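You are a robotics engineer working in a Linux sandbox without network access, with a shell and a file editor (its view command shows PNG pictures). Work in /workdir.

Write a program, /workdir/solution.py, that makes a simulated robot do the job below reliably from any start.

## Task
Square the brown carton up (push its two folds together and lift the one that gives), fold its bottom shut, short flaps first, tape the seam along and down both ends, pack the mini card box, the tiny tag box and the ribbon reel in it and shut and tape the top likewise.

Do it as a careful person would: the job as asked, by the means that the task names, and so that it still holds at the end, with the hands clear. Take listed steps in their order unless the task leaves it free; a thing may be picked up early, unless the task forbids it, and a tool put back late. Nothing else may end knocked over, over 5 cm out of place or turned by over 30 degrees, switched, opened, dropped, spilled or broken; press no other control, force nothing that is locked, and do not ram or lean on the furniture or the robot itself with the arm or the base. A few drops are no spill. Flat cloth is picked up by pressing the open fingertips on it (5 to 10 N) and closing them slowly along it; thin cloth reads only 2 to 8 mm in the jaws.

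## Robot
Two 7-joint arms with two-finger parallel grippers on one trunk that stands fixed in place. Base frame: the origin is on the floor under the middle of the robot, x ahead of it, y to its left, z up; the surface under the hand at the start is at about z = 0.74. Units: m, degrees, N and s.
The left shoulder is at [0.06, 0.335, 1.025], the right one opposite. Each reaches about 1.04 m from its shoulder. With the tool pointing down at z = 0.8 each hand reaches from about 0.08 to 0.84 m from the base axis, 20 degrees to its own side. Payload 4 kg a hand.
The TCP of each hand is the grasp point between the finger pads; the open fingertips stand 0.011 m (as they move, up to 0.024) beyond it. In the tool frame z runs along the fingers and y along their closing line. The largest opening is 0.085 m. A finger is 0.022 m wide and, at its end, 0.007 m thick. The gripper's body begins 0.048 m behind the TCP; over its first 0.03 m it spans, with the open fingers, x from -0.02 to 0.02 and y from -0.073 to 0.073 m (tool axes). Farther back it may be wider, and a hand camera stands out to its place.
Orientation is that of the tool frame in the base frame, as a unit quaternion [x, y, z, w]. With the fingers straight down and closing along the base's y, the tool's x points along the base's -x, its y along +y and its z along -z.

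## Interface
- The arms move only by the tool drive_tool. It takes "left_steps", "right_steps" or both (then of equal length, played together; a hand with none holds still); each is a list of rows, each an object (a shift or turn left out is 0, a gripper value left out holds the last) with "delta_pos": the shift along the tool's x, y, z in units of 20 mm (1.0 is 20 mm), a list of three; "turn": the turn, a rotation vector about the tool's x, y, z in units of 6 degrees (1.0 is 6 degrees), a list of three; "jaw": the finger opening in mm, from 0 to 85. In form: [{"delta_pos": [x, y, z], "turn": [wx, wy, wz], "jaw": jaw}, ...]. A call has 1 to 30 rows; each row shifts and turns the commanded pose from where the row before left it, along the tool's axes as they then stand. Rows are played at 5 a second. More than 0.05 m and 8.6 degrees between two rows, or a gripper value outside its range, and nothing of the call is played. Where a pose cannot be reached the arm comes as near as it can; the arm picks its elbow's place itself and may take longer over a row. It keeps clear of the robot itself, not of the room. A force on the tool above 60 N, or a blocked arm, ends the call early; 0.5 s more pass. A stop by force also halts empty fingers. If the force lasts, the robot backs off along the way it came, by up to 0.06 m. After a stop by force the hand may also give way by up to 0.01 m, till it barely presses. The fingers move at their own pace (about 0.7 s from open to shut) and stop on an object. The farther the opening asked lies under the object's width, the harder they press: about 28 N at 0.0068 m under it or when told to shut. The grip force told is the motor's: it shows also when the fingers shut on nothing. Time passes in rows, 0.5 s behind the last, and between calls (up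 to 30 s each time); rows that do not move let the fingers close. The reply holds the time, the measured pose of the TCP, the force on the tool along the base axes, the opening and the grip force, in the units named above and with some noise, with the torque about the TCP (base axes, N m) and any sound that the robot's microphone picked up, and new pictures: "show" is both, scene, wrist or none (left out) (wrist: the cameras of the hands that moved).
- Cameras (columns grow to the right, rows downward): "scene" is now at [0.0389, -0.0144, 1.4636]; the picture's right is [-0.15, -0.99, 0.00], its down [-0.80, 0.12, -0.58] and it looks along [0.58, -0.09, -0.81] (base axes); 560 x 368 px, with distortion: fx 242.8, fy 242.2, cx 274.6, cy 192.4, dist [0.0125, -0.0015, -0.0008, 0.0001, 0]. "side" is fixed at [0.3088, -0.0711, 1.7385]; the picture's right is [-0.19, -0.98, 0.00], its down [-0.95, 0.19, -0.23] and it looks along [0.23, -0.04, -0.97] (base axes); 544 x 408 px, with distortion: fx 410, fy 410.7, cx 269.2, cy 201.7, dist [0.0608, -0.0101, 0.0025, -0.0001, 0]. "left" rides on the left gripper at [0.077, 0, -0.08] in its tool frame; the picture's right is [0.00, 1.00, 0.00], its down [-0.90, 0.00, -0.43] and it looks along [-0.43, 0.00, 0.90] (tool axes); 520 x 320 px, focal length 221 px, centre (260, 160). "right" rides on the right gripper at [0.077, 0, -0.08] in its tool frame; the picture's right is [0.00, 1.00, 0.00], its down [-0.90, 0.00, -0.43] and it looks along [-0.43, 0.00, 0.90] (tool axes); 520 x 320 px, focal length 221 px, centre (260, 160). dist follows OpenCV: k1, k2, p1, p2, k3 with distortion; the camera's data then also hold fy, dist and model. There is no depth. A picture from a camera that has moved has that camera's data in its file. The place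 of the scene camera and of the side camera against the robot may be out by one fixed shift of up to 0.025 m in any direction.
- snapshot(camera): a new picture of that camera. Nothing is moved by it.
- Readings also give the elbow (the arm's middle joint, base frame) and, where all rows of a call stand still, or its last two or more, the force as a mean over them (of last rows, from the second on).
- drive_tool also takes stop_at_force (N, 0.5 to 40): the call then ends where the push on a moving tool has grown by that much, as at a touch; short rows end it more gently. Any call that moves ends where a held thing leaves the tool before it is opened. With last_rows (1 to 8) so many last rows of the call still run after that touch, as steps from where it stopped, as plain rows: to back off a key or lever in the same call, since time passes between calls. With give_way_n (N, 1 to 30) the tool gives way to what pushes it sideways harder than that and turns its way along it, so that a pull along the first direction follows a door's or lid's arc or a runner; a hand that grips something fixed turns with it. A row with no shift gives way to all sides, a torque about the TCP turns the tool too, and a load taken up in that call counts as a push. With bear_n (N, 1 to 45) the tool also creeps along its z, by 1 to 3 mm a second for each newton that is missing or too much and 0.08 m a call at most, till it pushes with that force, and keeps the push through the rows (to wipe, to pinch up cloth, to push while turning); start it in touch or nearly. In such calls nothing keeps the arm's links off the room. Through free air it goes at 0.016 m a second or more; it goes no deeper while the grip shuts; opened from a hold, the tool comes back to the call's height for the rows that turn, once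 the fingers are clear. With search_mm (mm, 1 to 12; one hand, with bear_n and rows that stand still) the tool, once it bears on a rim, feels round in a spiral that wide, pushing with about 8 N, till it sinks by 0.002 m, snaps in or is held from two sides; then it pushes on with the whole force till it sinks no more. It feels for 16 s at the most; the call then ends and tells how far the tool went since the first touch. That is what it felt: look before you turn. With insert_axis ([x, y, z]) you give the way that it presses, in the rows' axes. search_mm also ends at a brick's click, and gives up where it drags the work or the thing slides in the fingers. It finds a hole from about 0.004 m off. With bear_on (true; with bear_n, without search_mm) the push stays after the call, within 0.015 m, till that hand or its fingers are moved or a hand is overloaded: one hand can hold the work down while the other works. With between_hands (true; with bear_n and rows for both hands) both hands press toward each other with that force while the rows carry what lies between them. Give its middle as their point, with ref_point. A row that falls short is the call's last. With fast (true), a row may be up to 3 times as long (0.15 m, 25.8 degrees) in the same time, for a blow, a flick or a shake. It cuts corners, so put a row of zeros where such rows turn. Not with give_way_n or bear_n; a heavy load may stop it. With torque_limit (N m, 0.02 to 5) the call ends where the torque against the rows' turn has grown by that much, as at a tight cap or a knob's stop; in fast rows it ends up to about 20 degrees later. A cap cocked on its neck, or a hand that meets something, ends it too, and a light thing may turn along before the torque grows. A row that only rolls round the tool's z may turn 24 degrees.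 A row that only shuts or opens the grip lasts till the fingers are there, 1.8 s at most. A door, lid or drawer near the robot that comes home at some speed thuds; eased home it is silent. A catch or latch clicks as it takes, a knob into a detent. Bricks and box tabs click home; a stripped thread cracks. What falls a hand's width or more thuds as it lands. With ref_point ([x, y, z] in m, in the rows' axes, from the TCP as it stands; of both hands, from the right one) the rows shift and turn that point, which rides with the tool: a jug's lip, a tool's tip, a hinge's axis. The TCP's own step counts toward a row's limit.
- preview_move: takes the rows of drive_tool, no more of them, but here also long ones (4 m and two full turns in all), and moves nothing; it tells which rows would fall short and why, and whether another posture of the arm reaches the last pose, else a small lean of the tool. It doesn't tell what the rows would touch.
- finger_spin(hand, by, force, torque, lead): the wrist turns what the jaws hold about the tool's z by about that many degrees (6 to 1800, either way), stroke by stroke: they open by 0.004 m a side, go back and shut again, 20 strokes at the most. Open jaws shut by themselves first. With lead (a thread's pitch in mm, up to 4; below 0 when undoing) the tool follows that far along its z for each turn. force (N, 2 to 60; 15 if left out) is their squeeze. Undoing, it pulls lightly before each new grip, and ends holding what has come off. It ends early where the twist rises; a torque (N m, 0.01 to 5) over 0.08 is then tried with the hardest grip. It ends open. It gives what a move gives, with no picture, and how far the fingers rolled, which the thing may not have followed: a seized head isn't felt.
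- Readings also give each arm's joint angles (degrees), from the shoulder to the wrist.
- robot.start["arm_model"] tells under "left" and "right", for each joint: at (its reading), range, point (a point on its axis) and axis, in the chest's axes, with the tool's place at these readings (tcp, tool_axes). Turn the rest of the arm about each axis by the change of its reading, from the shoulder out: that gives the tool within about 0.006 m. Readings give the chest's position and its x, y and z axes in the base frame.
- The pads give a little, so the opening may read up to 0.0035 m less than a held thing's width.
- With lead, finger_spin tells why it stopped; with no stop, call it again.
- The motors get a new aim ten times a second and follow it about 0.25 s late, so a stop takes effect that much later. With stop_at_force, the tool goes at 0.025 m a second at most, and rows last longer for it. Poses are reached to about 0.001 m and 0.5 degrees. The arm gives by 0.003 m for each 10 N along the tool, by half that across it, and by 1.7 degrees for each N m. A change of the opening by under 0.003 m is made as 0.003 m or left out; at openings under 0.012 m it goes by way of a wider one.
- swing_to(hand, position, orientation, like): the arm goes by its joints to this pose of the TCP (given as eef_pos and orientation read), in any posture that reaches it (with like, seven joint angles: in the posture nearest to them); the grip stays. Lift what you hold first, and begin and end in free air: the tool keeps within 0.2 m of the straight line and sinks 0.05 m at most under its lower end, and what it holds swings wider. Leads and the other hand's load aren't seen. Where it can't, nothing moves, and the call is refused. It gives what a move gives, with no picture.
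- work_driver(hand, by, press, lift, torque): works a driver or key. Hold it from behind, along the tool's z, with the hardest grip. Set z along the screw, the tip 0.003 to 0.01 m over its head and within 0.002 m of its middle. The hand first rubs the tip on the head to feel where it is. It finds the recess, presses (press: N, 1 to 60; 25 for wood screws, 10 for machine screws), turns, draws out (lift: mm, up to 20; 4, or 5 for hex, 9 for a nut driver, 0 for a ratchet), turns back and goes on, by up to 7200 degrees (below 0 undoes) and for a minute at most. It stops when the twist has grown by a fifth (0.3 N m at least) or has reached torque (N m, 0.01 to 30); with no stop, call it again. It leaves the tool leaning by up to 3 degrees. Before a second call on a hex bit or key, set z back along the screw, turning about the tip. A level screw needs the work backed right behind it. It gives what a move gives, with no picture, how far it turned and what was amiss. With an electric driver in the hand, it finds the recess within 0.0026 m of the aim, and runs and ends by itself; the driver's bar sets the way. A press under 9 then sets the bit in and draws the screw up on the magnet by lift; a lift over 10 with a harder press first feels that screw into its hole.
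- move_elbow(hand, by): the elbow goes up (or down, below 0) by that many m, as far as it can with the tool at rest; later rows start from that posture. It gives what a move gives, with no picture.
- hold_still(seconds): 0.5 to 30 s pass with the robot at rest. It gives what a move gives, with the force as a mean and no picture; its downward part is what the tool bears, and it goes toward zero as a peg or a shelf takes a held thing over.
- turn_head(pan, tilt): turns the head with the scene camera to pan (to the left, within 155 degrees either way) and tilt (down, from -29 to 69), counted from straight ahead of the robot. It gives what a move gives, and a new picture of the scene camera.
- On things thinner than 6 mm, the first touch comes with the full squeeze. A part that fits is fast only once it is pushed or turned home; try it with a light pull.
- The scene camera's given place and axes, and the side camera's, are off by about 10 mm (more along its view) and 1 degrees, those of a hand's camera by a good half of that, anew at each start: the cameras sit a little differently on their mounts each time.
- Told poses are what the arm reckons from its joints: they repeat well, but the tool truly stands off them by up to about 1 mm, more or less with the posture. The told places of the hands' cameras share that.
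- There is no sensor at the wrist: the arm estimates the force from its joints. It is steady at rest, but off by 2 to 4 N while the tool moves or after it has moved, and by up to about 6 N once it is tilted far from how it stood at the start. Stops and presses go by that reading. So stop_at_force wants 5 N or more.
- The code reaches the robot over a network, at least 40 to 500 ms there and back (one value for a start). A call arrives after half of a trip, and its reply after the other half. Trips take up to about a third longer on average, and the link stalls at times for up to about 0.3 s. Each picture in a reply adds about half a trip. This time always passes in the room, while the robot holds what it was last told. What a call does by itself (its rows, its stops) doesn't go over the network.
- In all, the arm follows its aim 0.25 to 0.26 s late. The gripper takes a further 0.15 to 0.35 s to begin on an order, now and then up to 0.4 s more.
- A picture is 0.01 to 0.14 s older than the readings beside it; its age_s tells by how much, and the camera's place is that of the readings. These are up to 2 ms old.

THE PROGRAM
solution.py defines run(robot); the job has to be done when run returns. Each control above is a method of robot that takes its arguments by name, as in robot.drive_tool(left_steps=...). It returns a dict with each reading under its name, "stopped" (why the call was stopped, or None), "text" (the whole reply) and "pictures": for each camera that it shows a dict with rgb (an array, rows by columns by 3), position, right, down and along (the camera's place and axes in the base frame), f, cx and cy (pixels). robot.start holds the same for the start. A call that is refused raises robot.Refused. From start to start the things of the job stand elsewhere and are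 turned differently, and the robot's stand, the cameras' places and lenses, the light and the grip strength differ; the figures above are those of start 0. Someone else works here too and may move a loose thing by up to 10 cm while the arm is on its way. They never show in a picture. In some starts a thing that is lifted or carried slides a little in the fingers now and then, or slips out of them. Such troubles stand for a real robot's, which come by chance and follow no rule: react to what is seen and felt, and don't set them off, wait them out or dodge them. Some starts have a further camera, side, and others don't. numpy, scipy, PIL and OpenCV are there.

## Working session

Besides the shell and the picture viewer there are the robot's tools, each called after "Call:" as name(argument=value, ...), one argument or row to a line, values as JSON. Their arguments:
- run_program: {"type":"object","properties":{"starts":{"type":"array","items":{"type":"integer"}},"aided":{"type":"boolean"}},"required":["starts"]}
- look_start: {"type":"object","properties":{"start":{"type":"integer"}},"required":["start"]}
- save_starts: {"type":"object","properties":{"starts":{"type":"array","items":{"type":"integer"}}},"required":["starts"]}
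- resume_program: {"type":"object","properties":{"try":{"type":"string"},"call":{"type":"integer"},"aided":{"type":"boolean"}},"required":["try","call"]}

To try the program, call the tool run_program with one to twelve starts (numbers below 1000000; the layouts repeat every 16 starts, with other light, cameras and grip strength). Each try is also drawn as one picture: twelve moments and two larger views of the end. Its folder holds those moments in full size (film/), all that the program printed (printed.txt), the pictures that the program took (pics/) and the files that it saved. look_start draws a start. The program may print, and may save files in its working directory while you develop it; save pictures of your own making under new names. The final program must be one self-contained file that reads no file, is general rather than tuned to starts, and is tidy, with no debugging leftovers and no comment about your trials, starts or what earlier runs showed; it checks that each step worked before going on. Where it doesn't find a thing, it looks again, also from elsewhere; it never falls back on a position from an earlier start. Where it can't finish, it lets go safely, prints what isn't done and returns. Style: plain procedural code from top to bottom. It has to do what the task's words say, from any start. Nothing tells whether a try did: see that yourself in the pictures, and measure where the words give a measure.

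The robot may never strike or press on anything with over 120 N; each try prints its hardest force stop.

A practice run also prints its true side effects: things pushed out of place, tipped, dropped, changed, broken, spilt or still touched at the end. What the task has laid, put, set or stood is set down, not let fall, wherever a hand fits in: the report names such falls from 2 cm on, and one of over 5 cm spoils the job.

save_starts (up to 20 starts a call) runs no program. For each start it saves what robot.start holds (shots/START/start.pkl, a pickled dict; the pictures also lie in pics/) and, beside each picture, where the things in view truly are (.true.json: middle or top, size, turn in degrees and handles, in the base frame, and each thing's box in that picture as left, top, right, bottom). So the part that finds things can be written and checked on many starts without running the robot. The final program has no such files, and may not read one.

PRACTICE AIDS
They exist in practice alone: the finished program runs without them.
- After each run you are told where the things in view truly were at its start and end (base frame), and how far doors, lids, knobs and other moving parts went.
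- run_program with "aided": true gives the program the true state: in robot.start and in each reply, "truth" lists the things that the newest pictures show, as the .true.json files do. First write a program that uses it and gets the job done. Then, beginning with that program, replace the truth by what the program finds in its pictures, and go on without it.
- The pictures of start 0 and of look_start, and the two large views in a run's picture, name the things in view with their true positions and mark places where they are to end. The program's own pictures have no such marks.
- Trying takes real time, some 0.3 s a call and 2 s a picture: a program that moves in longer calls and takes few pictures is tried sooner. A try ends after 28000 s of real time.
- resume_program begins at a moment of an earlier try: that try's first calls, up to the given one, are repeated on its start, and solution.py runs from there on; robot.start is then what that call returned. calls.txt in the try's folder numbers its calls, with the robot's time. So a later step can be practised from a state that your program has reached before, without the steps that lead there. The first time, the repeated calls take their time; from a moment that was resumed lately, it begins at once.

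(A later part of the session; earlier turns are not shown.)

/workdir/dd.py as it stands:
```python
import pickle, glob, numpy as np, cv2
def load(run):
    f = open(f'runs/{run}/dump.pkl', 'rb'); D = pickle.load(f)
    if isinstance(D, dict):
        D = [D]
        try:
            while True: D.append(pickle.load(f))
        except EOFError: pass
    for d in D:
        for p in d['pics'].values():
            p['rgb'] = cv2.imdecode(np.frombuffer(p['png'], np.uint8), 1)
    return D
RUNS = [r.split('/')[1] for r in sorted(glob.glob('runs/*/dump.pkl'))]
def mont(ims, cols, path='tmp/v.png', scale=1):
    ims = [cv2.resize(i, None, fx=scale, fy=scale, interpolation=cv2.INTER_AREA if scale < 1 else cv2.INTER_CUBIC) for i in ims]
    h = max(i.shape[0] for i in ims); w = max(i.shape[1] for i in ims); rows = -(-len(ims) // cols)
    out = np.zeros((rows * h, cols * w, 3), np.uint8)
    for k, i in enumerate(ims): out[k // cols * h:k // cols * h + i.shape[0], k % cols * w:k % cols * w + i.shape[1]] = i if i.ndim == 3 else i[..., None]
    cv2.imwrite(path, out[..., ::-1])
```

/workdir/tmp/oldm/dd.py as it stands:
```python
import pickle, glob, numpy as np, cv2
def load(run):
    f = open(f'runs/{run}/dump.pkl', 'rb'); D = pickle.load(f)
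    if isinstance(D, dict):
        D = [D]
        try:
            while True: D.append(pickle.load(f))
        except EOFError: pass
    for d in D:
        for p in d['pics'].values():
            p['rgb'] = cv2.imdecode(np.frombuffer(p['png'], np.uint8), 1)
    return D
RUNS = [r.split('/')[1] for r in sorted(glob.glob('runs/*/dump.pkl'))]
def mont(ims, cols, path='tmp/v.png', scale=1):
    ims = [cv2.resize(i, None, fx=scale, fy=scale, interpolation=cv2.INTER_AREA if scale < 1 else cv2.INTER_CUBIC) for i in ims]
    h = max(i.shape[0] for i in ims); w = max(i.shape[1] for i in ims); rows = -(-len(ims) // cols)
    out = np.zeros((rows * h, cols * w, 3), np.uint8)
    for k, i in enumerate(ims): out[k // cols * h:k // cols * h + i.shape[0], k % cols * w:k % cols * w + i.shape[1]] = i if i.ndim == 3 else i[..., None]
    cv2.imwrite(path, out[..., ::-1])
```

Call:
run_program(
  starts=[482,493,494,495,484,487,488,480,485,489,490,492],
)

```text
start 482: the program ran to its end; ended at 1359 s after 468 calls; force stops 0; side effects: none; picture: runs/059_start482/film.png
truly, at the start (base frame, m): brown carton middle [0.425, -0.06, 0.742], turned -102.0 degrees; mini card box middle [0.477, 0.156, 0.756], turned -95.0 degrees; brown carton inside top [0.387, -0.053, 0.811], turned -102.0 degrees; tiny tag box middle [0.382, 0.115, 0.754], turned 128.0 degrees; ribbon reel middle [0.593, 0.057, 0.753], turned -128.0 degrees; brown carton back top flap middle [0.477, -0.209, 0.75], turned to 0.0 degrees (shut 90.0, open 0.0); brown carton back wall middle [0.398, -0.193, 0.75], turned to 178.0 degrees (shut 90.0, open 0.0); red tape gun middle [0.462, -0.389, 0.769], turned 16.0 degrees; brown carton front top flap middle [0.504, -0.077, 0.742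], turned to 0.0 degrees (shut 90.0, open 0.0); brown carton back bottom flap middle [0.32, -0.177, 0.75], turned to 0.0 degrees (shut 90.0, open 0.0); brown carton left top flap middle [0.506, -0.049, 0.748], turned to 0.0 degrees (shut 90.0, open 0.0); brown carton left wall middle [0.431, -0.033, 0.748], turned to 2.0 degrees (shut 90.0, open 0.0); brown carton front bottom flap middle [0.347, -0.044, 0.742], turned to 0.0 degrees (shut 90.0, open 0.0); carton leaflet middle [0.793, -0.139, 0.873], turned -88.0 degrees; brown carton left bottom flap middle [0.356, -0.018, 0.748], turned to 0.0 degrees (shut 90.0, open 0.0)
truly, at the end (base frame, m): brown carton middle [0.449, -0.109, 0.787], turned 31.0 degrees; mini card box middle [0.547, -0.141, 0.763], turned -58.0 degrees; brown carton inside top [0.485, -0.169, 0.748], turned 31.0 degrees; tiny tag box middle [0.435, -0.211, 0.761], turned 124.0 degrees; ribbon reel middle [0.491, -0.175, 0.756], turned -139.0 degrees; red tape gun middle [0.467, -0.383, 0.769], turned 16.0 degrees
truly, parts that move: brown carton back top flap turns from 90 (shut) to 0 (open) degrees: 0 at the start, -49.9 to 90.3 on the way, 90.2 at the end; brown carton back wall turns from 90 (shut) to 0 (open) degrees: 178 at the start, 45 to 178 on the way, 91.7 at the end; brown carton front top flap turns from 90 (shut) to 0 (open) degrees: 0 at the start, -45 to 90.4 on the way, 90.4 at the end; brown carton back bottom flap turns from 90 (shut) to 0 (open) degrees: 0 at the start, -1.5 to 90.4 on the way, 90 at the end; brown carton left top flap turns from 90 (shut) to 0 (open) degrees: 0 at the start, 0 to 140.9 on the way, 90 at the end; brown carton left wall turns from 90 (shut) to 0 (open) degrees: 2 at the start, 2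 to 135 on the way, 88.3 at the end; brown carton front bottom flap turns from 90 (shut) to 0 (open) degrees: 0 at the start, -1.5 to 90.4 on the way, 90 at the end; brown carton left bottom flap turns from 90 (shut) to 0 (open) degrees: 0 at the start, 0 to 150.6 on the way, 89.7 at the end
pack: the mini card box has slipped out of the fingers

start 493: the program ran to its end; ended at 1455 s after 470 calls; force stops 0; side effects: none; picture: runs/059_start493/film.png
truly, at the start (base frame, m): brown carton middle [0.512, -0.137, 0.742], turned -98.0 degrees; mini card box middle [0.558, 0.03, 0.756], turned 176.0 degrees; brown carton inside top [0.473, -0.131, 0.811], turned -98.0 degrees; tiny tag box middle [0.43, 0.05, 0.754], turned -133.0 degrees; ribbon reel middle [0.703, 0.001, 0.753], turned 137.0 degrees; brown carton back wall middle [0.493, -0.27, 0.75], turned to 178.0 degrees (shut 90.0, open 0.0); brown carton back bottom flap middle [0.414, -0.259, 0.75], turned to 0.0 degrees (shut 90.0, open 0.0); brown carton back top flap middle [0.572, -0.281, 0.75], turned to 0.0 degrees (shut 90.0, open 0.0); brown carton left wall middle [0.516, -0.109, 0.748], turned to 2.0 degrees (shut 90.0, open 0.0); brown carton front bottom flap middle [0.433, -0.125, 0.742], turned to 0.0 degrees (shut 90.0, open 0.0); brown carton left bottom flap middle [0.44, -0.098, 0.748], turned to 0.0 degrees (shut 90.0, open 0.0); brown carton front top flap middle [0.591, -0.148, 0.742], turned to 0.0 degrees (shut 90.0, open 0.0); brown carton left top flap middle [0.591, -0.12, 0.748], turned to 0.0 degrees (shut 90.0, open 0.0); red tape gun middle [0.534, -0.513, 0.769], turned 1.0 degrees
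truly, at the end (base frame, m): brown carton middle [0.462, -0.141, 0.787], turned 25.0 degrees; mini card box middle [0.555, -0.182, 0.763], turned -65.0 degrees; brown carton inside top [0.491, -0.204, 0.748], turned 25.0 degrees; tiny tag box middle [0.436, -0.237, 0.761], turned -62.0 degrees; ribbon reel middle [0.496, -0.211, 0.757], turned 117.0 degrees; red tape gun middle [0.54, -0.51, 0.769], turned 1.0 degrees
truly, parts that move: brown carton back wall turns from 90 (shut) to 0 (open) degrees: 178 at the start, 45 to 178 on the way, 91.6 at the end; brown carton back bottom flap turns from 90 (shut) to 0 (open) degrees: 0 at the start, -3 to 90.5 on the way, 90 at the end; brown carton back top flap turns from 90 (shut) to 0 (open) degrees: 0 at the start, -50.1 to 90.4 on the way, 90.2 at the end; brown carton left wall turns from 90 (shut) to 0 (open) degrees: 2 at the start, 2 to 135 on the way, 88.4 at the end; brown carton front bottom flap turns from 90 (shut) to 0 (open) degrees: 0 at the start, -1.5 to 90.4 on the way, 90 at the end; brown carton left bottom flap turns from 90 (shut) to 0 (open) degrees: 0 at the start, 0 to 150.5 on the way, 89.7 at the end; brown carton front top flap turns from 90 (shut) to 0 (open) degrees: 0 at the start, -45.6 to 90.4 on the way, 90.4 at the end; brown carton left top flap turns from 90 (shut) to 0 (open) degrees: 0 at the start, 0 to 140.8 on the way, 90 at the end

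start 494: the program ran to its end; ended at 1401 s after 468 calls; force stops 0; side effects: none; picture: runs/059_start494/film.png
truly, at the start (base frame, m): brown carton middle [0.431, -0.161, 0.742], turned -21.0 degrees; mini card box middle [0.616, 0.067, 0.756], turned 98.0 degrees; brown carton inside top [0.417, -0.198, 0.811], turned -21.0 degrees; tiny tag box middle [0.343, 0.062, 0.754], turned -54.0 degrees; ribbon reel middle [0.451, 0.032, 0.753], turned 25.0 degrees; brown carton back bottom flap middle [0.528, -0.285, 0.75], turned to 0.0 degrees (shut 90.0, open 0.0); brown carton front bottom flap middle [0.402, -0.236, 0.742], turned to 0.0 degrees (shut 90.0, open 0.0); brown carton left bottom flap middle [0.378, -0.222, 0.748], turned to 0.0 degrees (shut 90.0, open 0.0); brown carton back wall middle [0.557, -0.21, 0.75], turned to 178.0 degrees (shut 90.0, open 0.0); brown carton left top flap middle [0.433, -0.08, 0.748], turned to 0.0 degrees (shut 90.0, open 0.0); brown carton left wall middle [0.405, -0.151, 0.748], turned to 2.0 degrees (shut 90.0, open 0.0); brown carton front top flap middle [0.46, -0.087, 0.742], turned to 0.0 degrees (shut 90.0, open 0.0); red tape gun middle [0.51, -0.546, 0.769], turned 8.0 degrees; brown carton back top flap middle [0.586, -0.136, 0.75], turned to 0.0 degrees (shut 90.0, open 0.0); carton leaflet middle [0.792, -0.284, 0.873], turned -87.0 degrees
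truly, at the end (base frame, m): brown carton middle [0.466, -0.141, 0.787], turned 26.0 degrees; mini card box middle [0.56, -0.18, 0.763], turned 117.0 degrees; brown carton inside top [0.496, -0.203, 0.748], turned 26.0 degrees; tiny tag box middle [0.442, -0.24, 0.761], turned -62.0 degrees; ribbon reel middle [0.501, -0.21, 0.757], turned 7.0 degrees; red tape gun middle [0.511, -0.545, 0.769], turned 9.0 degrees
truly, parts that move: brown carton back bottom flap turns from 90 (shut) to 0 (open) degrees: 0 at the start, -1.5 to 90.4 on the way, 90 at the end; brown carton front bottom flap turns from 90 (shut) to 0 (open) degrees: 0 at the start, -1.5 to 90.4 on the way, 90 at the end; brown carton left bottom flap turns from 90 (shut) to 0 (open) degrees: 0 at the start, 0 to 145.8 on the way, 89.7 at the end; brown carton back wall turns from 90 (shut) to 0 (open) degrees: 178 at the start, 45 to 178 on the way, 91.6 at the end; brown carton left top flap turns from 90 (shut) to 0 (open) degrees: 0 at the start, 0 to 140.8 on the way, 90 at the end; brown carton left wall turns from 90 (shut) to 0 (open) degrees: 2 at the start, 2 to 135 on the way, 88.4 at the end; brown carton front top flap turns from 90 (shut) to 0 (open) degrees: 0 at the start, -44.1 to 90.4 on the way, 90.4 at the end; brown carton back top flap turns from 90 (shut) to 0 (open) degrees: 0 at the start, -51.3 to 90.4 on the way, 90.2 at the end

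start 495: the program ran to its end; ended at 1641 s after 573 calls; force stops 1, the hardest at 60 N; side effects: none; picture: runs/059_start495/film.png
truly, at the start (base frame, m): brown carton middle [0.502, -0.161, 0.742], turned -112.0 degrees; mini card box middle [0.484, 0.086, 0.756], turned 90.0 degrees; brown carton inside top [0.465, -0.146, 0.811], turned -112.0 degrees; tiny tag box middle [0.373, 0.076, 0.754], turned -65.0 degrees; ribbon reel middle [0.676, 0.113, 0.753], turned 144.0 degrees; brown carton back top flap middle [0.524, -0.316, 0.75], turned to 0.0 degrees (shut 90.0, open 0.0); brown carton back wall middle [0.45, -0.286, 0.75], turned to 178.0 degrees (shut 90.0, open 0.0); red tape gun middle [0.485, -0.491, 0.769], turned -8.0 degrees; brown carton back bottom flap middle [0.376, -0.255, 0.75], turned to 0.0 degrees (shut 90.0, open 0.0); brown carton front top flap middle [0.576, -0.191, 0.742], turned to 0.0 degrees (shut 90.0, open 0.0); brown carton left top flap middle [0.583, -0.164, 0.748], turned to 0.0 degrees (shut 90.0, open 0.0); brown carton left wall middle [0.512, -0.135, 0.748], turned to 2.0 degrees (shut 90.0, open 0.0); brown carton front bottom flap middle [0.428, -0.13, 0.742], turned to 0.0 degrees (shut 90.0, open 0.0); brown carton left bottom flap middle [0.442, -0.106, 0.748], turned to 0.0 degrees (shut 90.0, open 0.0); carton leaflet middle [0.865, -0.207, 0.873], turned -73.0 degrees
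truly, at the end (base frame, m): brown carton middle [0.466, -0.143, 0.787], turned 27.0 degrees; mini card box middle [0.56, -0.181, 0.763], turned 118.0 degrees; brown carton inside top [0.497, -0.205, 0.748], turned 27.0 degrees; tiny tag box middle [0.444, -0.242, 0.761], turned -64.0 degrees; ribbon reel middle [0.503, -0.212, 0.757], turned 126.0 degrees; red tape gun middle [0.507, -0.493, 0.769], turned -6.0 degrees
truly, parts that move: brown carton back top flap turns from 90 (shut) to 0 (open) degrees: 0 at the start, -50.7 to 90.3 on the way, 90.2 at the end; brown carton back wall turns from 90 (shut) to 0 (open) degrees: 178 at the start, 45 to 178 on the way, 91.7 at the end; brown carton back bottom flap turns from 90 (shut) to 0 (open) degrees: 0 at the start, -3.1 to 90.5 on the way, 90 at the end; brown carton front top flap turns from 90 (shut) to 0 (open) degrees: 0 at the start, -44.9 to 90.4 on the way, 90.4 at the end; brown carton left top flap turns from 90 (shut) to 0 (open) degrees: 0 at the start, 0 to 140.7 on the way, 90 at the end; brown carton left wall turns from 90 (shut) to 0 (open) degrees: 2 at the start, 2 to 135 on the way, 88.3 at the end; brown carton front bottom flap turns from 90 (shut) to 0 (open) degrees: 0 at the start, -1.5 to 90.4 on the way, 90 at the end; brown carton left bottom flap turns from 90 (shut) to 0 (open) degrees: 0 at the start, 0 to 152.4 on the way, 89.7 at the end
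pack: the mini card box has slipped out of the fingers
tape_seam: the gun has shifted in the fingers
tape_seam: stopped in row 28 (right hand): the force on the tool passed its limit at 60 N (the readings are from after the stop); the commanded pose is now the measured one
tape_seam: the gun has shifted in the fingers

start 484: the program ran to its end; ended at 1433 s after 467 calls; force stops 0; side effects: none; picture: runs/059_start484/film.png
truly, at the start (base frame, m): brown carton middle [0.496, -0.151, 0.742], turned -90.0 degrees; mini card box middle [0.635, 0.071, 0.756], turned 21.0 degrees; brown carton inside top [0.456, -0.151, 0.811], turned -90.0 degrees; tiny tag box middle [0.327, 0.001, 0.754], turned -179.0 degrees; ribbon reel middle [0.493, 0.04, 0.753], turned -120.0 degrees; brown carton back bottom flap middle [0.416, -0.286, 0.75], turned to 0.0 degrees (shut 90.0, open 0.0); brown carton back wall middle [0.496, -0.286, 0.75], turned to 178.0 degrees (shut 90.0, open 0.0); red tape gun middle [0.448, -0.507, 0.769], turned 23.0 degrees; brown carton left wall middle [0.496, -0.123, 0.748], turned to 2.0 degrees (shut 90.0, open 0.0); brown carton back top flap middle [0.576, -0.286, 0.75], turned to 0.0 degrees (shut 90.0, open 0.0); brown carton left top flap middle [0.572, -0.123, 0.748], turned to 0.0 degrees (shut 90.0, open 0.0); brown carton left bottom flap middle [0.419, -0.123, 0.748], turned to 0.0 degrees (shut 90.0, open 0.0); brown carton front bottom flap middle [0.416, -0.151, 0.742], turned to 0.0 degrees (shut 90.0, open 0.0); brown carton front top flap middle [0.576, -0.151, 0.742], turned to 0.0 degrees (shut 90.0, open 0.0); carton leaflet middle [0.823, -0.16, 0.873], turned -88.0 degrees
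truly, at the end (base frame, m): brown carton middle [0.464, -0.137, 0.787], turned 26.0 degrees; mini card box middle [0.558, -0.176, 0.763], turned 116.0 degrees; brown carton inside top [0.494, -0.199, 0.748], turned 26.0 degrees; tiny tag box middle [0.44, -0.236, 0.761], turned -62.0 degrees; ribbon reel middle [0.5, -0.207, 0.757], turned -140.0 degrees; red tape gun middle [0.455, -0.506, 0.769], turned 24.0 degrees
truly, parts that move: brown carton back bottom flap turns from 90 (shut) to 0 (open) degrees: 0 at the start, -1.5 to 90.4 on the way, 90 at the end; brown carton back wall turns from 90 (shut) to 0 (open) degrees: 178 at the start, 45 to 178 on the way, 91.6 at the end; brown carton left wall turns from 90 (shut) to 0 (open) degrees: 2 at the start, 2 to 135 on the way, 88.4 at the end; brown carton back top flap turns from 90 (shut) to 0 (open) degrees: 0 at the start, -50.1 to 90.4 on the way, 90.2 at the end; brown carton left top flap turns from 90 (shut) to 0 (open) degrees: 0 at the start, 0 to 140.8 on the way, 90 at the end; brown carton left bottom flap turns from 90 (shut) to 0 (open) degrees: 0 at the start, 0 to 151.2 on the way, 89.7 at the end; brown carton front bottom flap turns from 90 (shut) to 0 (open) degrees: 0 at the start, -1.5 to 90.4 on the way, 90 at the end; brown carton front top flap turns from 90 (shut) to 0 (open) degrees: 0 at the start, -44.2 to 90.4 on the way, 90.4 at the end

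start 487: the program ran to its end; ended at 1303 s after 445 calls; force stops 0; side effects: none; picture: runs/059_start487/film.png
truly, at the start (base frame, m): brown carton middle [0.41, -0.111, 0.742], turned -85.0 degrees; mini card box middle [0.454, 0.067, 0.756], turned 16.0 degrees; brown carton inside top [0.371, -0.114, 0.811], turned -85.0 degrees; tiny tag box middle [0.328, 0.102, 0.754], turned 166.0 degrees; ribbon reel middle [0.526, 0.162, 0.753], turned -142.0 degrees; brown carton back top flap middle [0.503, -0.237, 0.75], turned to 0.0 degrees (shut 90.0, open 0.0); brown carton back wall middle [0.423, -0.245, 0.75], turned to 178.0 degrees (shut 90.0, open 0.0); brown carton front top flap middle [0.49, -0.103, 0.742], turned to 0.0 degrees (shut 90.0, open 0.0); brown carton left top flap middle [0.484, -0.076, 0.748], turned to 0.0 degrees (shut 90.0, open 0.0); brown carton back bottom flap middle [0.344, -0.252, 0.75], turned to 0.0 degrees (shut 90.0, open 0.0); brown carton left wall middle [0.408, -0.083, 0.748], turned to 2.0 degrees (shut 90.0, open 0.0); carton leaflet middle [0.699, -0.041, 0.873], turned -94.0 degrees; brown carton front bottom flap middle [0.331, -0.118, 0.742], turned to 0.0 degrees (shut 90.0, open 0.0); brown carton left bottom flap middle [0.332, -0.09, 0.748], turned to 0.0 degrees (shut 90.0, open 0.0); red tape gun middle [0.411, -0.478, 0.769], turned -19.0 degrees
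truly, at the end (base frame, m): brown carton middle [0.411, -0.061, 0.787], turned 38.0 degrees; mini card box middle [0.513, -0.082, 0.763], turned 130.0 degrees; brown carton inside top [0.454, -0.115, 0.748], turned 38.0 degrees; tiny tag box middle [0.408, -0.163, 0.761], turned -51.0 degrees; ribbon reel middle [0.461, -0.123, 0.757], turned -150.0 degrees; red tape gun middle [0.418, -0.479, 0.769], turned -18.0 degrees; yellow t-shirt middle [0.614, -0.717, 0.777], its own corners (two of the hem, then the upper outer ends) [[0.628, -0.765, 0.745], [0.568, -0.748, 0.746], [0.527, -0.719, 0.745], [0.627, -0.682, 0.746]], the middle of its top edge [0.568, -0.735, 0.791], 18% lying open; t-shirt basket middle [0.602, -0.72, 0.772], turned 0.0 degrees
truly, parts that move: brown carton back top flap turns from 90 (shut) to 0 (open) degrees: 0 at the start, -51.1 to 90.4 on the way, 90.2 at the end; brown carton back wall turns from 90 (shut) to 0 (open) degrees: 178 at the start, 45 to 178 on the way, 91.3 at the end; brown carton front top flap turns from 90 (shut) to 0 (open) degrees: 0 at the start, -44.5 to 90.4 on the way, 90.4 at the end; brown carton left top flap turns from 90 (shut) to 0 (open) degrees: 0 at the start, 0 to 140.8 on the way, 90 at the end; brown carton back bottom flap turns from 90 (shut) to 0 (open) degrees: 0 at the start, -0.9 to 90.4 on the way, 90 at the end; brown carton left wall turns from 90 (shut) to 0 (open) degrees: 2 at the start, 2 to 135 on the way, 88.7 at the end; brown carton front bottom flap turns from 90 (shut) to 0 (open) degrees: 0 at the start, -1.5 to 90.4 on the way, 90 at the end; brown carton left bottom flap turns from 90 (shut) to 0 (open) degrees: 0 at the start, 0 to 139.3 on the way, 89.7 at the end

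start 488: the program ran to its end; ended at 1324 s after 455 calls; force stops 0; side effects: none; picture: runs/059_start488/film.png
truly, at the start (base frame, m): brown carton middle [0.427, 0.005, 0.742], turned -97.0 degrees; mini card box middle [0.566, 0.17, 0.756], turned -73.0 degrees; brown carton inside top [0.388, 0.01, 0.811], turned -97.0 degrees; tiny tag box middle [0.295, 0.215, 0.754], turned 57.0 degrees; ribbon reel middle [0.29, 0.118, 0.753], turned -162.0 degrees; brown carton back wall middle [0.411, -0.129, 0.75], turned to 178.0 degrees (shut 90.0, open 0.0); brown carton back top flap middle [0.49, -0.138, 0.75], turned to 0.0 degrees (shut 90.0, open 0.0); brown carton back bottom flap middle [0.331, -0.119, 0.75], turned to 0.0 degrees (shut 90.0, open 0.0); brown carton front top flap middle [0.506, -0.005, 0.742], turned to 0.0 degrees (shut 90.0, open 0.0); brown carton left wall middle [0.43, 0.032, 0.748], turned to 2.0 degrees (shut 90.0, open 0.0); brown carton left top flap middle [0.506, 0.023, 0.748], turned to 0.0 degrees (shut 90.0, open 0.0); brown carton front bottom flap middle [0.347, 0.015, 0.742], turned to 0.0 degrees (shut 90.0, open 0.0); brown carton left bottom flap middle [0.355, 0.042, 0.748], turned to 0.0 degrees (shut 90.0, open 0.0); red tape gun middle [0.497, -0.329, 0.769], turned 17.0 degrees; carton leaflet middle [0.82, -0.035, 0.873], turned -78.0 degrees
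truly, at the end (base frame, m): brown carton middle [0.426, -0.072, 0.787], turned 35.0 degrees; mini card box middle [0.525, -0.099, 0.763], turned -53.0 degrees; brown carton inside top [0.465, -0.129, 0.748], turned 35.0 degrees; tiny tag box middle [0.417, -0.173, 0.761], turned 129.0 degrees; ribbon reel middle [0.471, -0.136, 0.757], turned -82.0 degrees; yellow t-shirt middle [0.664, -0.667, 0.777], its own corners (two of the hem, then the upper outer ends) [[0.678, -0.715, 0.745], [0.618, -0.698, 0.746], [0.577, -0.669, 0.745], [0.677, -0.632, 0.746]], the middle of its top edge [0.618, -0.685, 0.791], 18% lying open; t-shirt basket middle [0.652, -0.67, 0.772], turned 0.0 degrees
truly, parts that move: brown carton back wall turns from 90 (shut) to 0 (open) degrees: 178 at the start, 45 to 178 on the way, 91.4 at the end; brown carton back top flap turns from 90 (shut) to 0 (open) degrees: 0 at the start, -50.4 to 90.3 on the way, 90.2 at the end; brown carton back bottom flap turns from 90 (shut) to 0 (open) degrees: 0 at the start, -0.7 to 90.4 on the way, 90 at the end; brown carton front top flap turns from 90 (shut) to 0 (open) degrees: 0 at the start, -44.1 to 90.4 on the way, 90.4 at the end; brown carton left wall turns from 90 (shut) to 0 (open) degrees: 2 at the start, 2 to 135 on the way, 88.6 at the end; brown carton left top flap turns from 90 (shut) to 0 (open) degrees: 0 at the start, 0 to 140.9 on the way, 90 at the end; brown carton front bottom flap turns from 90 (shut) to 0 (open) degrees: 0 at the start, -1.5 to 90.4 on the way, 90 at the end; brown carton left bottom flap turns from 90 (shut) to 0 (open) degrees: 0 at the start, 0 to 141.5 on the way, 89.7 at the end

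start 480: the program ran to its end; ended at 1438 s after 446 calls; force stops 0; side effects: none; picture: runs/059_start480/film.png
truly, at the start (base frame, m): brown carton middle [0.481, -0.077, 0.742], turned -83.0 degrees; mini card box middle [0.633, 0.079, 0.756], turned 9.0 degrees; brown carton inside top [0.442, -0.082, 0.811], turned -83.0 degrees; tiny tag box middle [0.503, 0.1, 0.754], turned 144.0 degrees; ribbon reel middle [0.764, 0.078, 0.753], turned -167.0 degrees; brown carton back wall middle [0.497, -0.211, 0.75], turned to 178.0 degrees (shut 90.0, open 0.0); brown carton back top flap middle [0.576, -0.202, 0.75], turned to 0.0 degrees (shut 90.0, open 0.0); brown carton back bottom flap middle [0.417, -0.22, 0.75], turned to 0.0 degrees (shut 90.0, open 0.0); brown carton left wall middle [0.478, -0.05, 0.748], turned to 2.0 degrees (shut 90.0, open 0.0); brown carton front top flap middle [0.56, -0.068, 0.742], turned to 0.0 degrees (shut 90.0, open 0.0); brown carton front bottom flap middle [0.401, -0.086, 0.742], turned to 0.0 degrees (shut 90.0, open 0.0); brown carton left top flap middle [0.553, -0.041, 0.748], turned to 0.0 degrees (shut 90.0, open 0.0); brown carton left bottom flap middle [0.402, -0.059, 0.748], turned to 0.0 degrees (shut 90.0, open 0.0); red tape gun middle [0.538, -0.52, 0.769], turned 5.0 degrees; carton leaflet middle [0.878, -0.221, 0.873], turned -81.0 degrees
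truly, at the end (base frame, m): brown carton middle [0.467, -0.14, 0.787], turned 25.0 degrees; mini card box middle [0.561, -0.182, 0.763], turned 117.0 degrees; brown carton inside top [0.496, -0.203, 0.748], turned 25.0 degrees; tiny tag box middle [0.444, -0.237, 0.761], turned 122.0 degrees; ribbon reel middle [0.502, -0.211, 0.757], turned 174.0 degrees; red tape gun middle [0.544, -0.519, 0.769], turned 5.0 degrees
truly, parts that move: brown carton back wall turns from 90 (shut) to 0 (open) degrees: 178 at the start, 45 to 178 on the way, 91.5 at the end; brown carton back top flap turns from 90 (shut) to 0 (open) degrees: 0 at the start, -51 to 90.3 on the way, 90.2 at the end; brown carton back bottom flap turns from 90 (shut) to 0 (open) degrees: 0 at the start, -1.5 to 90.4 on the way, 90 at the end; brown carton left wall turns from 90 (shut) to 0 (open) degrees: 2 at the start, 2 to 135 on the way, 88.5 at the end; brown carton front top flap turns from 90 (shut) to 0 (open) degrees: 0 at the start, -45.1 to 90.4 on the way, 90.4 at the end; brown carton front bottom flap turns from 90 (shut) to 0 (open) degrees: 0 at the start, -1.5 to 90.4 on the way, 90 at the end; brown carton left top flap turns from 90 (shut) to 0 (open) degrees: 0 at the start, 0 to 140.7 on the way, 90 at the end; brown carton left bottom flap turns from 90 (shut) to 0 (open) degrees: 0 at the start, 0 to 148.5 on the way, 89.7 at the end

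start 485: the program ran to its end; ended at 1652 s after 532 calls; force stops 0; side effects: none; picture: runs/059_start485/film.png
truly, at the start (base frame, m): brown carton middle [0.559, -0.2, 0.742], turned -96.0 degrees; mini card box middle [0.574, 0.035, 0.756], turned 119.0 degrees; brown carton inside top [0.519, -0.195, 0.811], turned -96.0 degrees; tiny tag box middle [0.694, 0.056, 0.754], turned -52.0 degrees; ribbon reel middle [0.376, -0.049, 0.753], turned -87.0 degrees; brown carton back bottom flap middle [0.465, -0.325, 0.75], turned to 0.0 degrees (shut 90.0, open 0.0); brown carton back wall middle [0.545, -0.334, 0.75], turned to 178.0 degrees (shut 90.0, open 0.0); red tape gun middle [0.552, -0.499, 0.769], turned -16.0 degrees; brown carton back top flap middle [0.624, -0.342, 0.75], turned to 0.0 degrees (shut 90.0, open 0.0); brown carton front bottom flap middle [0.479, -0.191, 0.742], turned to 0.0 degrees (shut 90.0, open 0.0); brown carton left bottom flap middle [0.486, -0.164, 0.748], turned to 0.0 degrees (shut 90.0, open 0.0); brown carton left wall middle [0.562, -0.172, 0.748], turned to 2.0 degrees (shut 90.0, open 0.0); brown carton front top flap middle [0.638, -0.208, 0.742], turned to 0.0 degrees (shut 90.0, open 0.0); brown carton left top flap middle [0.637, -0.18, 0.748], turned to 0.0 degrees (shut 90.0, open 0.0)
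truly, at the end (base frame, m): brown carton middle [0.475, -0.14, 0.787], turned 24.0 degrees; mini card box middle [0.567, -0.183, 0.763], turned 115.0 degrees; brown carton inside top [0.503, -0.203, 0.748], turned 24.0 degrees; tiny tag box middle [0.447, -0.239, 0.761], turned -64.0 degrees; ribbon reel middle [0.507, -0.212, 0.756], turned -111.0 degrees; red tape gun middle [0.557, -0.498, 0.769], turned -16.0 degrees
truly, parts that move: brown carton back bottom flap turns from 90 (shut) to 0 (open) degrees: 0 at the start, -1 to 90.4 on the way, 90 at the end; brown carton back wall turns from 90 (shut) to 0 (open) degrees: 178 at the start, 45 to 178 on the way, 90.7 at the end; brown carton back top flap turns from 90 (shut) to 0 (open) degrees: 0 at the start, -49.7 to 90.3 on the way, 90.2 at the end; brown carton front bottom flap turns from 90 (shut) to 0 (open) degrees: 0 at the start, -1.5 to 90.4 on the way, 90 at the end; brown carton left bottom flap turns from 90 (shut) to 0 (open) degrees: 0 at the start, 0 to 140.3 on the way, 89.7 at the end; brown carton left wall turns from 90 (shut) to 0 (open) degrees: 2 at the start, 2 to 135 on the way, 89.3 at the end; brown carton front top flap turns from 90 (shut) to 0 (open) degrees: 0 at the start, -44.6 to 90.4 on the way, 90.4 at the end; brown carton left top flap turns from 90 (shut) to 0 (open) degrees: 0 at the start, 0 to 140.8 on the way, 90 at the end
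tape_seam: the tape gun has slipped out of the fingers
tape_seam: the tape gun has slipped out of the fingers

start 489: the program ran to its end; ended at 1512 s after 489 calls; force stops 0; side effects: none; picture: runs/059_start489/film.png
truly, at the start (base frame, m): brown carton middle [0.585, -0.118, 0.742], turned -74.0 degrees; mini card box middle [0.732, 0.092, 0.756], turned 111.0 degrees; brown carton inside top [0.547, -0.129, 0.811], turned -74.0 degrees; tiny tag box middle [0.433, 0.109, 0.754], turned 42.0 degrees; ribbon reel middle [0.613, 0.058, 0.753], turned 65.0 degrees; brown carton left bottom flap middle [0.504, -0.113, 0.748], turned to 0.0 degrees (shut 90.0, open 0.0); brown carton front bottom flap middle [0.508, -0.141, 0.742], turned to 0.0 degrees (shut 90.0, open 0.0); brown carton back bottom flap middle [0.545, -0.27, 0.75], turned to 0.0 degrees (shut 90.0, open 0.0); brown carton left wall middle [0.577, -0.092, 0.748], turned to 2.0 degrees (shut 90.0, open 0.0); brown carton back wall middle [0.622, -0.248, 0.75], turned to 178.0 degrees (shut 90.0, open 0.0); brown carton left top flap middle [0.65, -0.071, 0.748], turned to 0.0 degrees (shut 90.0, open 0.0); brown carton front top flap middle [0.662, -0.096, 0.742], turned to 0.0 degrees (shut 90.0, open 0.0); brown carton back top flap middle [0.699, -0.226, 0.75], turned to 0.0 degrees (shut 90.0, open 0.0)
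truly, at the end (base frame, m): brown carton middle [0.463, -0.142, 0.787], turned 26.0 degrees; mini card box middle [0.556, -0.182, 0.763], turned 117.0 degrees; brown carton inside top [0.493, -0.205, 0.748], turned 26.0 degrees; tiny tag box middle [0.436, -0.242, 0.761], turned 118.0 degrees; ribbon reel middle [0.498, -0.211, 0.756], turned 46.0 degrees; red tape gun middle [0.566, -0.509, 0.769], turned 15.0 degrees
truly, parts that move: brown carton left bottom flap turns from 90 (shut) to 0 (open) degrees: 0 at the start, 0 to 148.4 on the way, 89.7 at the end; brown carton front bottom flap turns from 90 (shut) to 0 (open) degrees: 0 at the start, -1.5 to 90.4 on the way, 90 at the end; brown carton back bottom flap turns from 90 (shut) to 0 (open) degrees: 0 at the start, -1.5 to 90.4 on the way, 90 at the end; brown carton left wall turns from 90 (shut) to 0 (open) degrees: 2 at the start, 2 to 135 on the way, 88.4 at the end; brown carton back wall turns from 90 (shut) to 0 (open) degrees: 178 at the start, 45 to 178 on the way, 91.6 at the end; brown carton left top flap turns from 90 (shut) to 0 (open) degrees: 0 at the start, 0 to 140.8 on the way, 90 at the end; brown carton front top flap turns from 90 (shut) to 0 (open) degrees: 0 at the start, -44.1 to 90.4 on the way, 90.4 at the end; brown carton back top flap turns from 90 (shut) to 0 (open) degrees: 0 at the start, -51.2 to 90.4 on the way, 90.2 at the end

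start 490: the program ran to its end; ended at 1363 s after 452 calls; force stops 0; side effects: none; picture: runs/059_start490/film.png
truly, at the start (base frame, m): brown carton middle [0.35, -0.141, 0.742], turned -105.0 degrees; mini card box middle [0.457, 0.054, 0.756], turned 99.0 degrees; brown carton inside top [0.311, -0.131, 0.811], turned -105.0 degrees; tiny tag box middle [0.327, 0.035, 0.754], turned 113.0 degrees; ribbon reel middle [0.627, 0.104, 0.753], turned 5.0 degrees; red tape gun middle [0.402, -0.506, 0.769], turned 13.0 degrees; brown carton back top flap middle [0.393, -0.291, 0.75], turned to 0.0 degrees (shut 90.0, open 0.0); carton leaflet middle [0.702, -0.199, 0.873], turned -85.0 degrees; brown carton back wall middle [0.316, -0.271, 0.75], turned to 178.0 degrees (shut 90.0, open 0.0); brown carton front top flap middle [0.427, -0.161, 0.742], turned to 0.0 degrees (shut 90.0, open 0.0); brown carton left top flap middle [0.43, -0.133, 0.748], turned to 0.0 degrees (shut 90.0, open 0.0); brown carton back bottom flap middle [0.238, -0.251, 0.75], turned to 0.0 degrees (shut 90.0, open 0.0); brown carton left wall middle [0.357, -0.114, 0.748], turned to 2.0 degrees (shut 90.0, open 0.0); brown carton left bottom flap middle [0.283, -0.095, 0.748], turned to 0.0 degrees (shut 90.0, open 0.0)
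truly, at the end (base frame, m): brown carton middle [0.408, -0.081, 0.787], turned 30.0 degrees; mini card box middle [0.504, -0.114, 0.763], turned 121.0 degrees; brown carton inside top [0.443, -0.141, 0.748], turned 30.0 degrees; tiny tag box middle [0.391, -0.181, 0.761], turned 121.0 degrees; ribbon reel middle [0.447, -0.149, 0.757], turned -11.0 degrees; red tape gun middle [0.408, -0.502, 0.769], turned 13.0 degrees; yellow t-shirt middle [0.614, -0.767, 0.777], its own corners (two of the hem, then the upper outer ends) [[0.628, -0.815, 0.745], [0.568, -0.798, 0.746], [0.527, -0.769, 0.745], [0.627, -0.732, 0.746]], the middle of its top edge [0.568, -0.785, 0.791], 18% lying open; t-shirt basket middle [0.602, -0.77, 0.772], turned 0.0 degrees
truly, parts that move: brown carton back top flap turns from 90 (shut) to 0 (open) degrees: 0 at the start, -50.9 to 90.4 on the way, 90.2 at the end; brown carton back wall turns from 90 (shut) to 0 (open) degrees: 178 at the start, 45 to 178 on the way, 90.8 at the end; brown carton front top flap turns from 90 (shut) to 0 (open) degrees: 0 at the start, -45.1 to 90.4 on the way, 90.4 at the end; brown carton left top flap turns from 90 (shut) to 0 (open) degrees: 0 at the start, 0 to 140.8 on the way, 90 at the end; brown carton back bottom flap turns from 90 (shut) to 0 (open) degrees: 0 at the start, -0.8 to 90.4 on the way, 90 at the end; brown carton left wall turns from 90 (shut) to 0 (open) degrees: 2 at the start, 2 to 135 on the way, 89.2 at the end; brown carton left bottom flap turns from 90 (shut) to 0 (open) degrees: 0 at the start, 0 to 138.8 on the way, 89.7 at the end; brown carton front bottom flap turns from 90 (shut) to 0 (open) degrees: 0 at the start, -1.5 to 90.5 on the way, 90 at the end

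start 492: the program ran to its end; ended at 1467 s after 475 calls; force stops 0; side effects: none; picture: runs/059_start492/film.png
truly, at the start (base frame, m): brown carton middle [0.467, -0.086, 0.742], turned -20.0 degrees; mini card box middle [0.54, 0.098, 0.756], turned 113.0 degrees; brown carton inside top [0.453, -0.123, 0.811], turned -20.0 degrees; tiny tag box middle [0.347, 0.106, 0.754], turned 89.0 degrees; ribbon reel middle [0.652, 0.126, 0.753], turned 51.0 degrees; brown carton back bottom flap middle [0.565, -0.208, 0.75], turned to 0.0 degrees (shut 90.0, open 0.0); brown carton front bottom flap middle [0.439, -0.161, 0.742], turned to 0.0 degrees (shut 90.0, open 0.0); brown carton left bottom flap middle [0.414, -0.148, 0.748], turned to 0.0 degrees (shut 90.0, open 0.0); brown carton back wall middle [0.593, -0.133, 0.75], turned to 178.0 degrees (shut 90.0, open 0.0); brown carton left top flap middle [0.467, -0.005, 0.748], turned to 0.0 degrees (shut 90.0, open 0.0); red tape gun middle [0.557, -0.462, 0.769], turned -17.0 degrees; brown carton left wall middle [0.441, -0.077, 0.748], turned to 2.0 degrees (shut 90.0, open 0.0); brown carton front top flap middle [0.494, -0.011, 0.742], turned to 0.0 degrees (shut 90.0, open 0.0); brown carton back top flap middle [0.621, -0.058, 0.75], turned to 0.0 degrees (shut 90.0, open 0.0)
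truly, at the end (base frame, m): brown carton middle [0.458, -0.141, 0.787], turned 27.0 degrees; mini card box middle [0.552, -0.181, 0.763], turned 115.0 degrees; brown carton inside top [0.489, -0.203, 0.748], turned 27.0 degrees; tiny tag box middle [0.436, -0.239, 0.761], turned 119.0 degrees; ribbon reel middle [0.495, -0.211, 0.756], turned 34.0 degrees; red tape gun middle [0.561, -0.464, 0.769], turned -16.0 degrees
truly, parts that move: brown carton back bottom flap turns from 90 (shut) to 0 (open) degrees: 0 at the start, -1.5 to 90.4 on the way, 90 at the end; brown carton front bottom flap turns from 90 (shut) to 0 (open) degrees: 0 at the start, -1.5 to 90.4 on the way, 90 at the end; brown carton left bottom flap turns from 90 (shut) to 0 (open) degrees: 0 at the start, 0 to 145.4 on the way, 89.7 at the end; brown carton back wall turns from 90 (shut) to 0 (open) degrees: 178 at the start, 45 to 178 on the way, 91.7 at the end; brown carton left top flap turns from 90 (shut) to 0 (open) degrees: 0 at the start, 0 to 140.9 on the way, 90 at the end; brown carton left wall turns from 90 (shut) to 0 (open) degrees: 2 at the start, 2 to 135 on the way, 88.3 at the end; brown carton front top flap turns from 90 (shut) to 0 (open) degrees: 0 at the start, -44.5 to 90.4 on the way, 90.4 at the end; brown carton back top flap turns from 90 (shut) to 0 (open) degrees: 0 at the start, -50.6 to 90.4 on the way, 90.2 at the end
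pack: the mini card box has slipped out of the fingers
```

```bash
cd /workdir; ls runs/059_start495 runs/059_start495/film; ls runs/059_start495/pics | wc -l; ls runs/059_start495/pics | tail -8; head -3 runs/059_start495/calls.txt | cut -c1-250; grep -n -iE "limit|snap|rip|thud" runs/059_start495/calls.txt | cut -c1-200 | head -20; cat tp.py
```

```text
runs/059_start495:
calls.txt
film
film.png
pics
printed.txt
solution.py

runs/059_start495/film:
00_0s.png
01_84s.png
02_182s.png
03_459s.png
04_667s.png
05_803s.png
06_995s.png
07_1137s.png
08_1283s.png
09_1472s.png
10_1536s.png
11_1641s.png
286
581_right.json
581_right.png
600_right.json
600_right.png
605_scene.json
605_scene.png
606_left.json
606_left.png
1 4.4 s drive_tool
2 5.8 s drive_tool
3 15.5 s swing_to
7:7 24.6 s snapshot
9:9 31.3 s snapshot
11:11 38.1 s snapshot
16:16 54.9 s snapshot
20:20 65.0 s snapshot
24:24 75.8 s snapshot
28:28 84.5 s snapshot
33:33 104.5 s snapshot
34:34 105.6 s snapshot
35:35 106.5 s snapshot
44:44 133.1 s snapshot
45:45 134.3 s snapshot
50:50 154.3 s snapshot
51:51 155.3 s snapshot
52:52 156.3 s snapshot
84:84 309.6 s snapshot
85:85 310.7 s snapshot
88:88 320.5 s snapshot
89:89 321.4 s snapshot
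90:90 322.3 s snapshot
import sys
from dd import *
exec(open('vdev.py').read())
runs=[r for r in RUNS if r.startswith(sys.argv[1])]
ims=[]
def crop(p,c,size):
    R=np.array([p['right'],p['down'],p['along']]); l=R@(c-np.array(p['position'])); u,v=l[0]/l[2]*p['f']+p['cx'],l[1]/l[2]*p['f']+p['cy']
    s=size*p['f']/l[2]; M=np.array([[160/s,0,80-u*160/s],[0,160/s,80-v*160/s]])
    return cv2.warpAffine(p['rgb'],M,(160,160),flags=cv2.INTER_CUBIC)
for r in runs:
    D=[d for d in load(r) if d['tag']=='box' and d.get('found') and d['found']['taped']]
    for d in (D[0],D[-1]):
        b=d['found']; c=at_height(b['centre'],rim_height(b)-.02)
        ims+= [crop(d['pics']['scene'],c,.26), crop(d['pics'].get('left') or d['pics']['right'],c,.28)]
    cv2.putText(ims[-4],r[9:],(2,12),0,.45,(255,255,255),1)
mont(ims,8)
```

```bash
cd /workdir; cat runs/059_start495/pics/605_scene.json | cut -c1-600; echo; ls runs/059_start482/pics | grep png | tr '\n' ' '; echo; ls runs/059_start495/pics | grep png | tr '\n' ' '; echo; awk '$1>=440' runs/059_start495/calls.txt | awk '{printf "%s:%s:%s ", $1,$2,substr($4,1,5)}'
```

```text
{"position": [0.0386, -0.0201, 1.4644], "right": [-0.2085, -0.978, 0.0], "down": [-0.7907, 0.1685, -0.5886], "along": [0.5757, -0.1227, -0.8084], "f": 235.4, "cx": 274.6, "cy": 192.4, "fy": 234.9, "dist": [0.0125, -0.0015, -0.0008, 0.0001, 0], "model": "radial", "age_s": 0.032}

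000_left.png 000_right.png 000_scene.png 000_side.png 009_scene.png 013_left.png 016_left.png 019_left.png 025_right.png 031_right.png 036_right.png 041_scene.png 045_scene.png 046_left.png 047_right.png 089_scene.png 090_left.png 094_scene.png 095_left.png 096_right.png 110_scene.png 111_left.png 113_scene.png 114_right.png 123_scene.png 124_left.png 127_scene.png 128_right.png 129_left.png 139_scene.png 140_left.png 144_scene.png 145_left.png 146_right.png 159_scene.png 160_left.png 165_scene.png 166_left.png 167_right.png 180_scene.png 181_left.png 183_right.png 185_right.png 195_right.png 198_scene.png 199_left.png 201_scene.png 202_left.png 204_right.png 218_right.png 237_right.png 242_scene.png 243_left.png 249_scene.png 250_left.png 251_right.png 266_scene.png 267_left.png 273_scene.png 274_left.png 275_right.png 286_scene.png 287_left.png 289_left.png 291_left.png 299_scene.png 300_left.png 302_left.png 304_left.png 313_scene.png 314_left.png 325_scene.png 326_left.png 328_left.png 330_left.png 337_scene.png 338_left.png 347_scene.png 348_left.png 351_scene.png 352_left.png 361_left.png 364_left.png 371_scene.png 372_left.png 383_scene.png 384_left.png 387_scene.png 388_right.png 389_left.png 396_scene.png 397_left.png 401_scene.png 402_left.png 403_right.png 415_scene.png 416_left.png 421_scene.png 422_left.png 423_right.png 435_scene.png 436_left.png 438_right.png 440_right.png 449_right.png 453_scene.png 454_left.png 456_scene.png 457_left.png 459_right.png 473_right.png 490_right.png 496_scene.png 497_left.png 
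000_left.png 000_right.png 000_scene.png 000_side.png 007_scene.png 010_left.png 013_left.png 016_left.png 022_right.png 028_right.png 033_right.png 038_scene.png 045_scene.png 046_left.png 047_right.png 059_scene.png 060_left.png 066_scene.png 067_left.png 068_right.png 108_scene.png 109_left.png 112_scene.png 113_left.png 114_right.png 130_scene.png 131_left.png 133_scene.png 134_right.png 142_scene.png 143_left.png 146_scene.png 147_right.png 148_left.png 156_scene.png 157_left.png 161_scene.png 162_right.png 163_left.png 173_scene.png 174_left.png 178_scene.png 179_left.png 180_right.png 193_scene.png 194_left.png 199_scene.png 200_left.png 201_right.png 214_scene.png 215_left.png 217_right.png 220_scene.png 221_left.png 222_right.png 230_scene.png 231_left.png 234_right.png 242_right.png 246_scene.png 247_left.png 249_scene.png 250_left.png 252_right.png 267_right.png 283_right.png 288_scene.png 289_left.png 296_scene.png 297_left.png 298_right.png 310_scene.png 311_left.png 317_scene.png 318_left.png 319_right.png 330_scene.png 331_left.png 333_left.png 335_left.png 344_scene.png 345_left.png 347_left.png 349_left.png 358_scene.png 359_left.png 370_scene.png 371_left.png 373_left.png 375_left.png 382_scene.png 383_left.png 392_scene.png 393_left.png 396_scene.png 397_left.png 406_left.png 408_left.png 415_scene.png 416_left.png 427_scene.png 428_left.png 431_scene.png 432_right.png 433_left.png 442_scene.png 443_left.png 448_scene.png 449_left.png 450_right.png 462_scene.png 463_left.png 467_scene.png 468_left.png 469_right.png 482_scene.png 483_left.png 485_right.png 487_right.png 495_right.png 507_right.png 511_scene.png 512_left.png 514_right.png 518_right.png 526_right.png 535_right.png 539_scene.png 541_right.png 544_scene.png 545_left.png 547_right.png 551_right.png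 559_right.png 563_scene.png 564_left.png 566_scene.png 567_left.png 569_right.png 581_right.png 600_right.png 605_scene.png 606_left.png 
440:1296.4:drive 441:1317.0:hold_ 442:1318.9:drive 443:1321.3:drive 444:1322.9:drive 445:1328.6:swing 446:1329.5:drive 447:1333.8:drive 448:1334.6:drive 449:1334.7:snaps 450:1335.6:snaps 451:1341.6:drive 452:1341.7:snaps 453:1347.1:drive 454:1347.2:snaps 455:1351.5:drive 456:1353.2:drive 457:1354.3:hold_ 458:1358.2:drive 459:1359.4:drive 460:1360.5:hold_ 461:1366.8:drive 462:1366.9:snaps 463:1370.0:drive 464:1376.2:drive 465:1378.8:drive 466:1385.5:drive 467:1388.5:drive 468:1393.3:drive 469:1396.0:drive 470:1397.2:hold_ 471:1398.6:drive 472:1401.1:drive 473:1401.9:drive 474:1402.0:snaps 475:1405.6:drive 476:1406.8:drive 477:1407.0:snaps 478:1408.0:snaps 479:1414.3:drive 480:1414.5:snaps 481:1417.8:drive 482:1419.3:swing 483:1421.5:drive 484:1421.7:snaps 485:1426.2:drive 486:1428.1:drive 487:1429.2:hold_ 488:1433.1:drive 489:1434.1:drive 490:1435.2:hold_ 491:1442.0:drive 492:1442.1:snaps 493:1445.1:drive 494:1451.3:drive 495:1456.4:drive 496:1458.6:drive 497:1459.8:hold_ 498:1461.0:drive 499:1463.7:drive 500:1464.5:drive 501:1464.6:snaps 502:1469.4:drive 503:1471.5:drive 504:1472.3:drive 505:1472.4:snaps 506:1478.0:drive 507:1478.1:snaps 508:1482.1:drive 509:1485.1:drive 510:1485.2:snaps 511:1486.1:snaps 512:1492.0:drive 513:1492.2:snaps 514:1495.2:drive 515:1497.9:swing 516:1500.0:drive 517:1500.1:snaps 518:1504.2:drive 519:1506.1:drive 520:1507.3:hold_ 521:1511.1:drive 522:1512.3:drive 523:1513.4:hold_ 524:1519.7:drive 525:1519.8:snaps 526:1521.9:drive 527:1528.7:swing 528:1530.2:drive 529:1530.3:snaps 530:1531.2:snaps 531:1535.9:drive 532:1536.1:snaps 533:1536.9:snaps 534:1542.8:drive 535:1542.9:snaps 536:1546.5:drive 537:1548.7:drive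 538:1549.5:drive 539:1553.0:drive 540:1556.0:drive 541:1558.0:drive 542:1562.7:drive 543:1564.3:drive 544:1567.7:drive 545:1571.0:drive 546:1577.2:drive 547:1577.3:snaps 548:1579.6:drive 549:1580.6:drive 550:1582.2:drive 551:1583.1:drive 552:1586.3:drive 553:1588.1:drive 554:1589.8:drive 555:1592.2:drive 556:1595.4:drive 557:1597.4:drive 558:1603.7:drive 559:1608.5:drive 560:1610.1:drive 561:1611.3:hold_ 562:1613.3:drive 563:1616.5:drive 564:1617.3:drive 565:1617.4:snaps 566:1621.4:drive 567:1623.0:drive 568:1630.2:swing 569:1631.5:drive 570:1631.6:snaps 571:1632.8:snaps 572:1639.6:drive 573:1640.8:drive 
```

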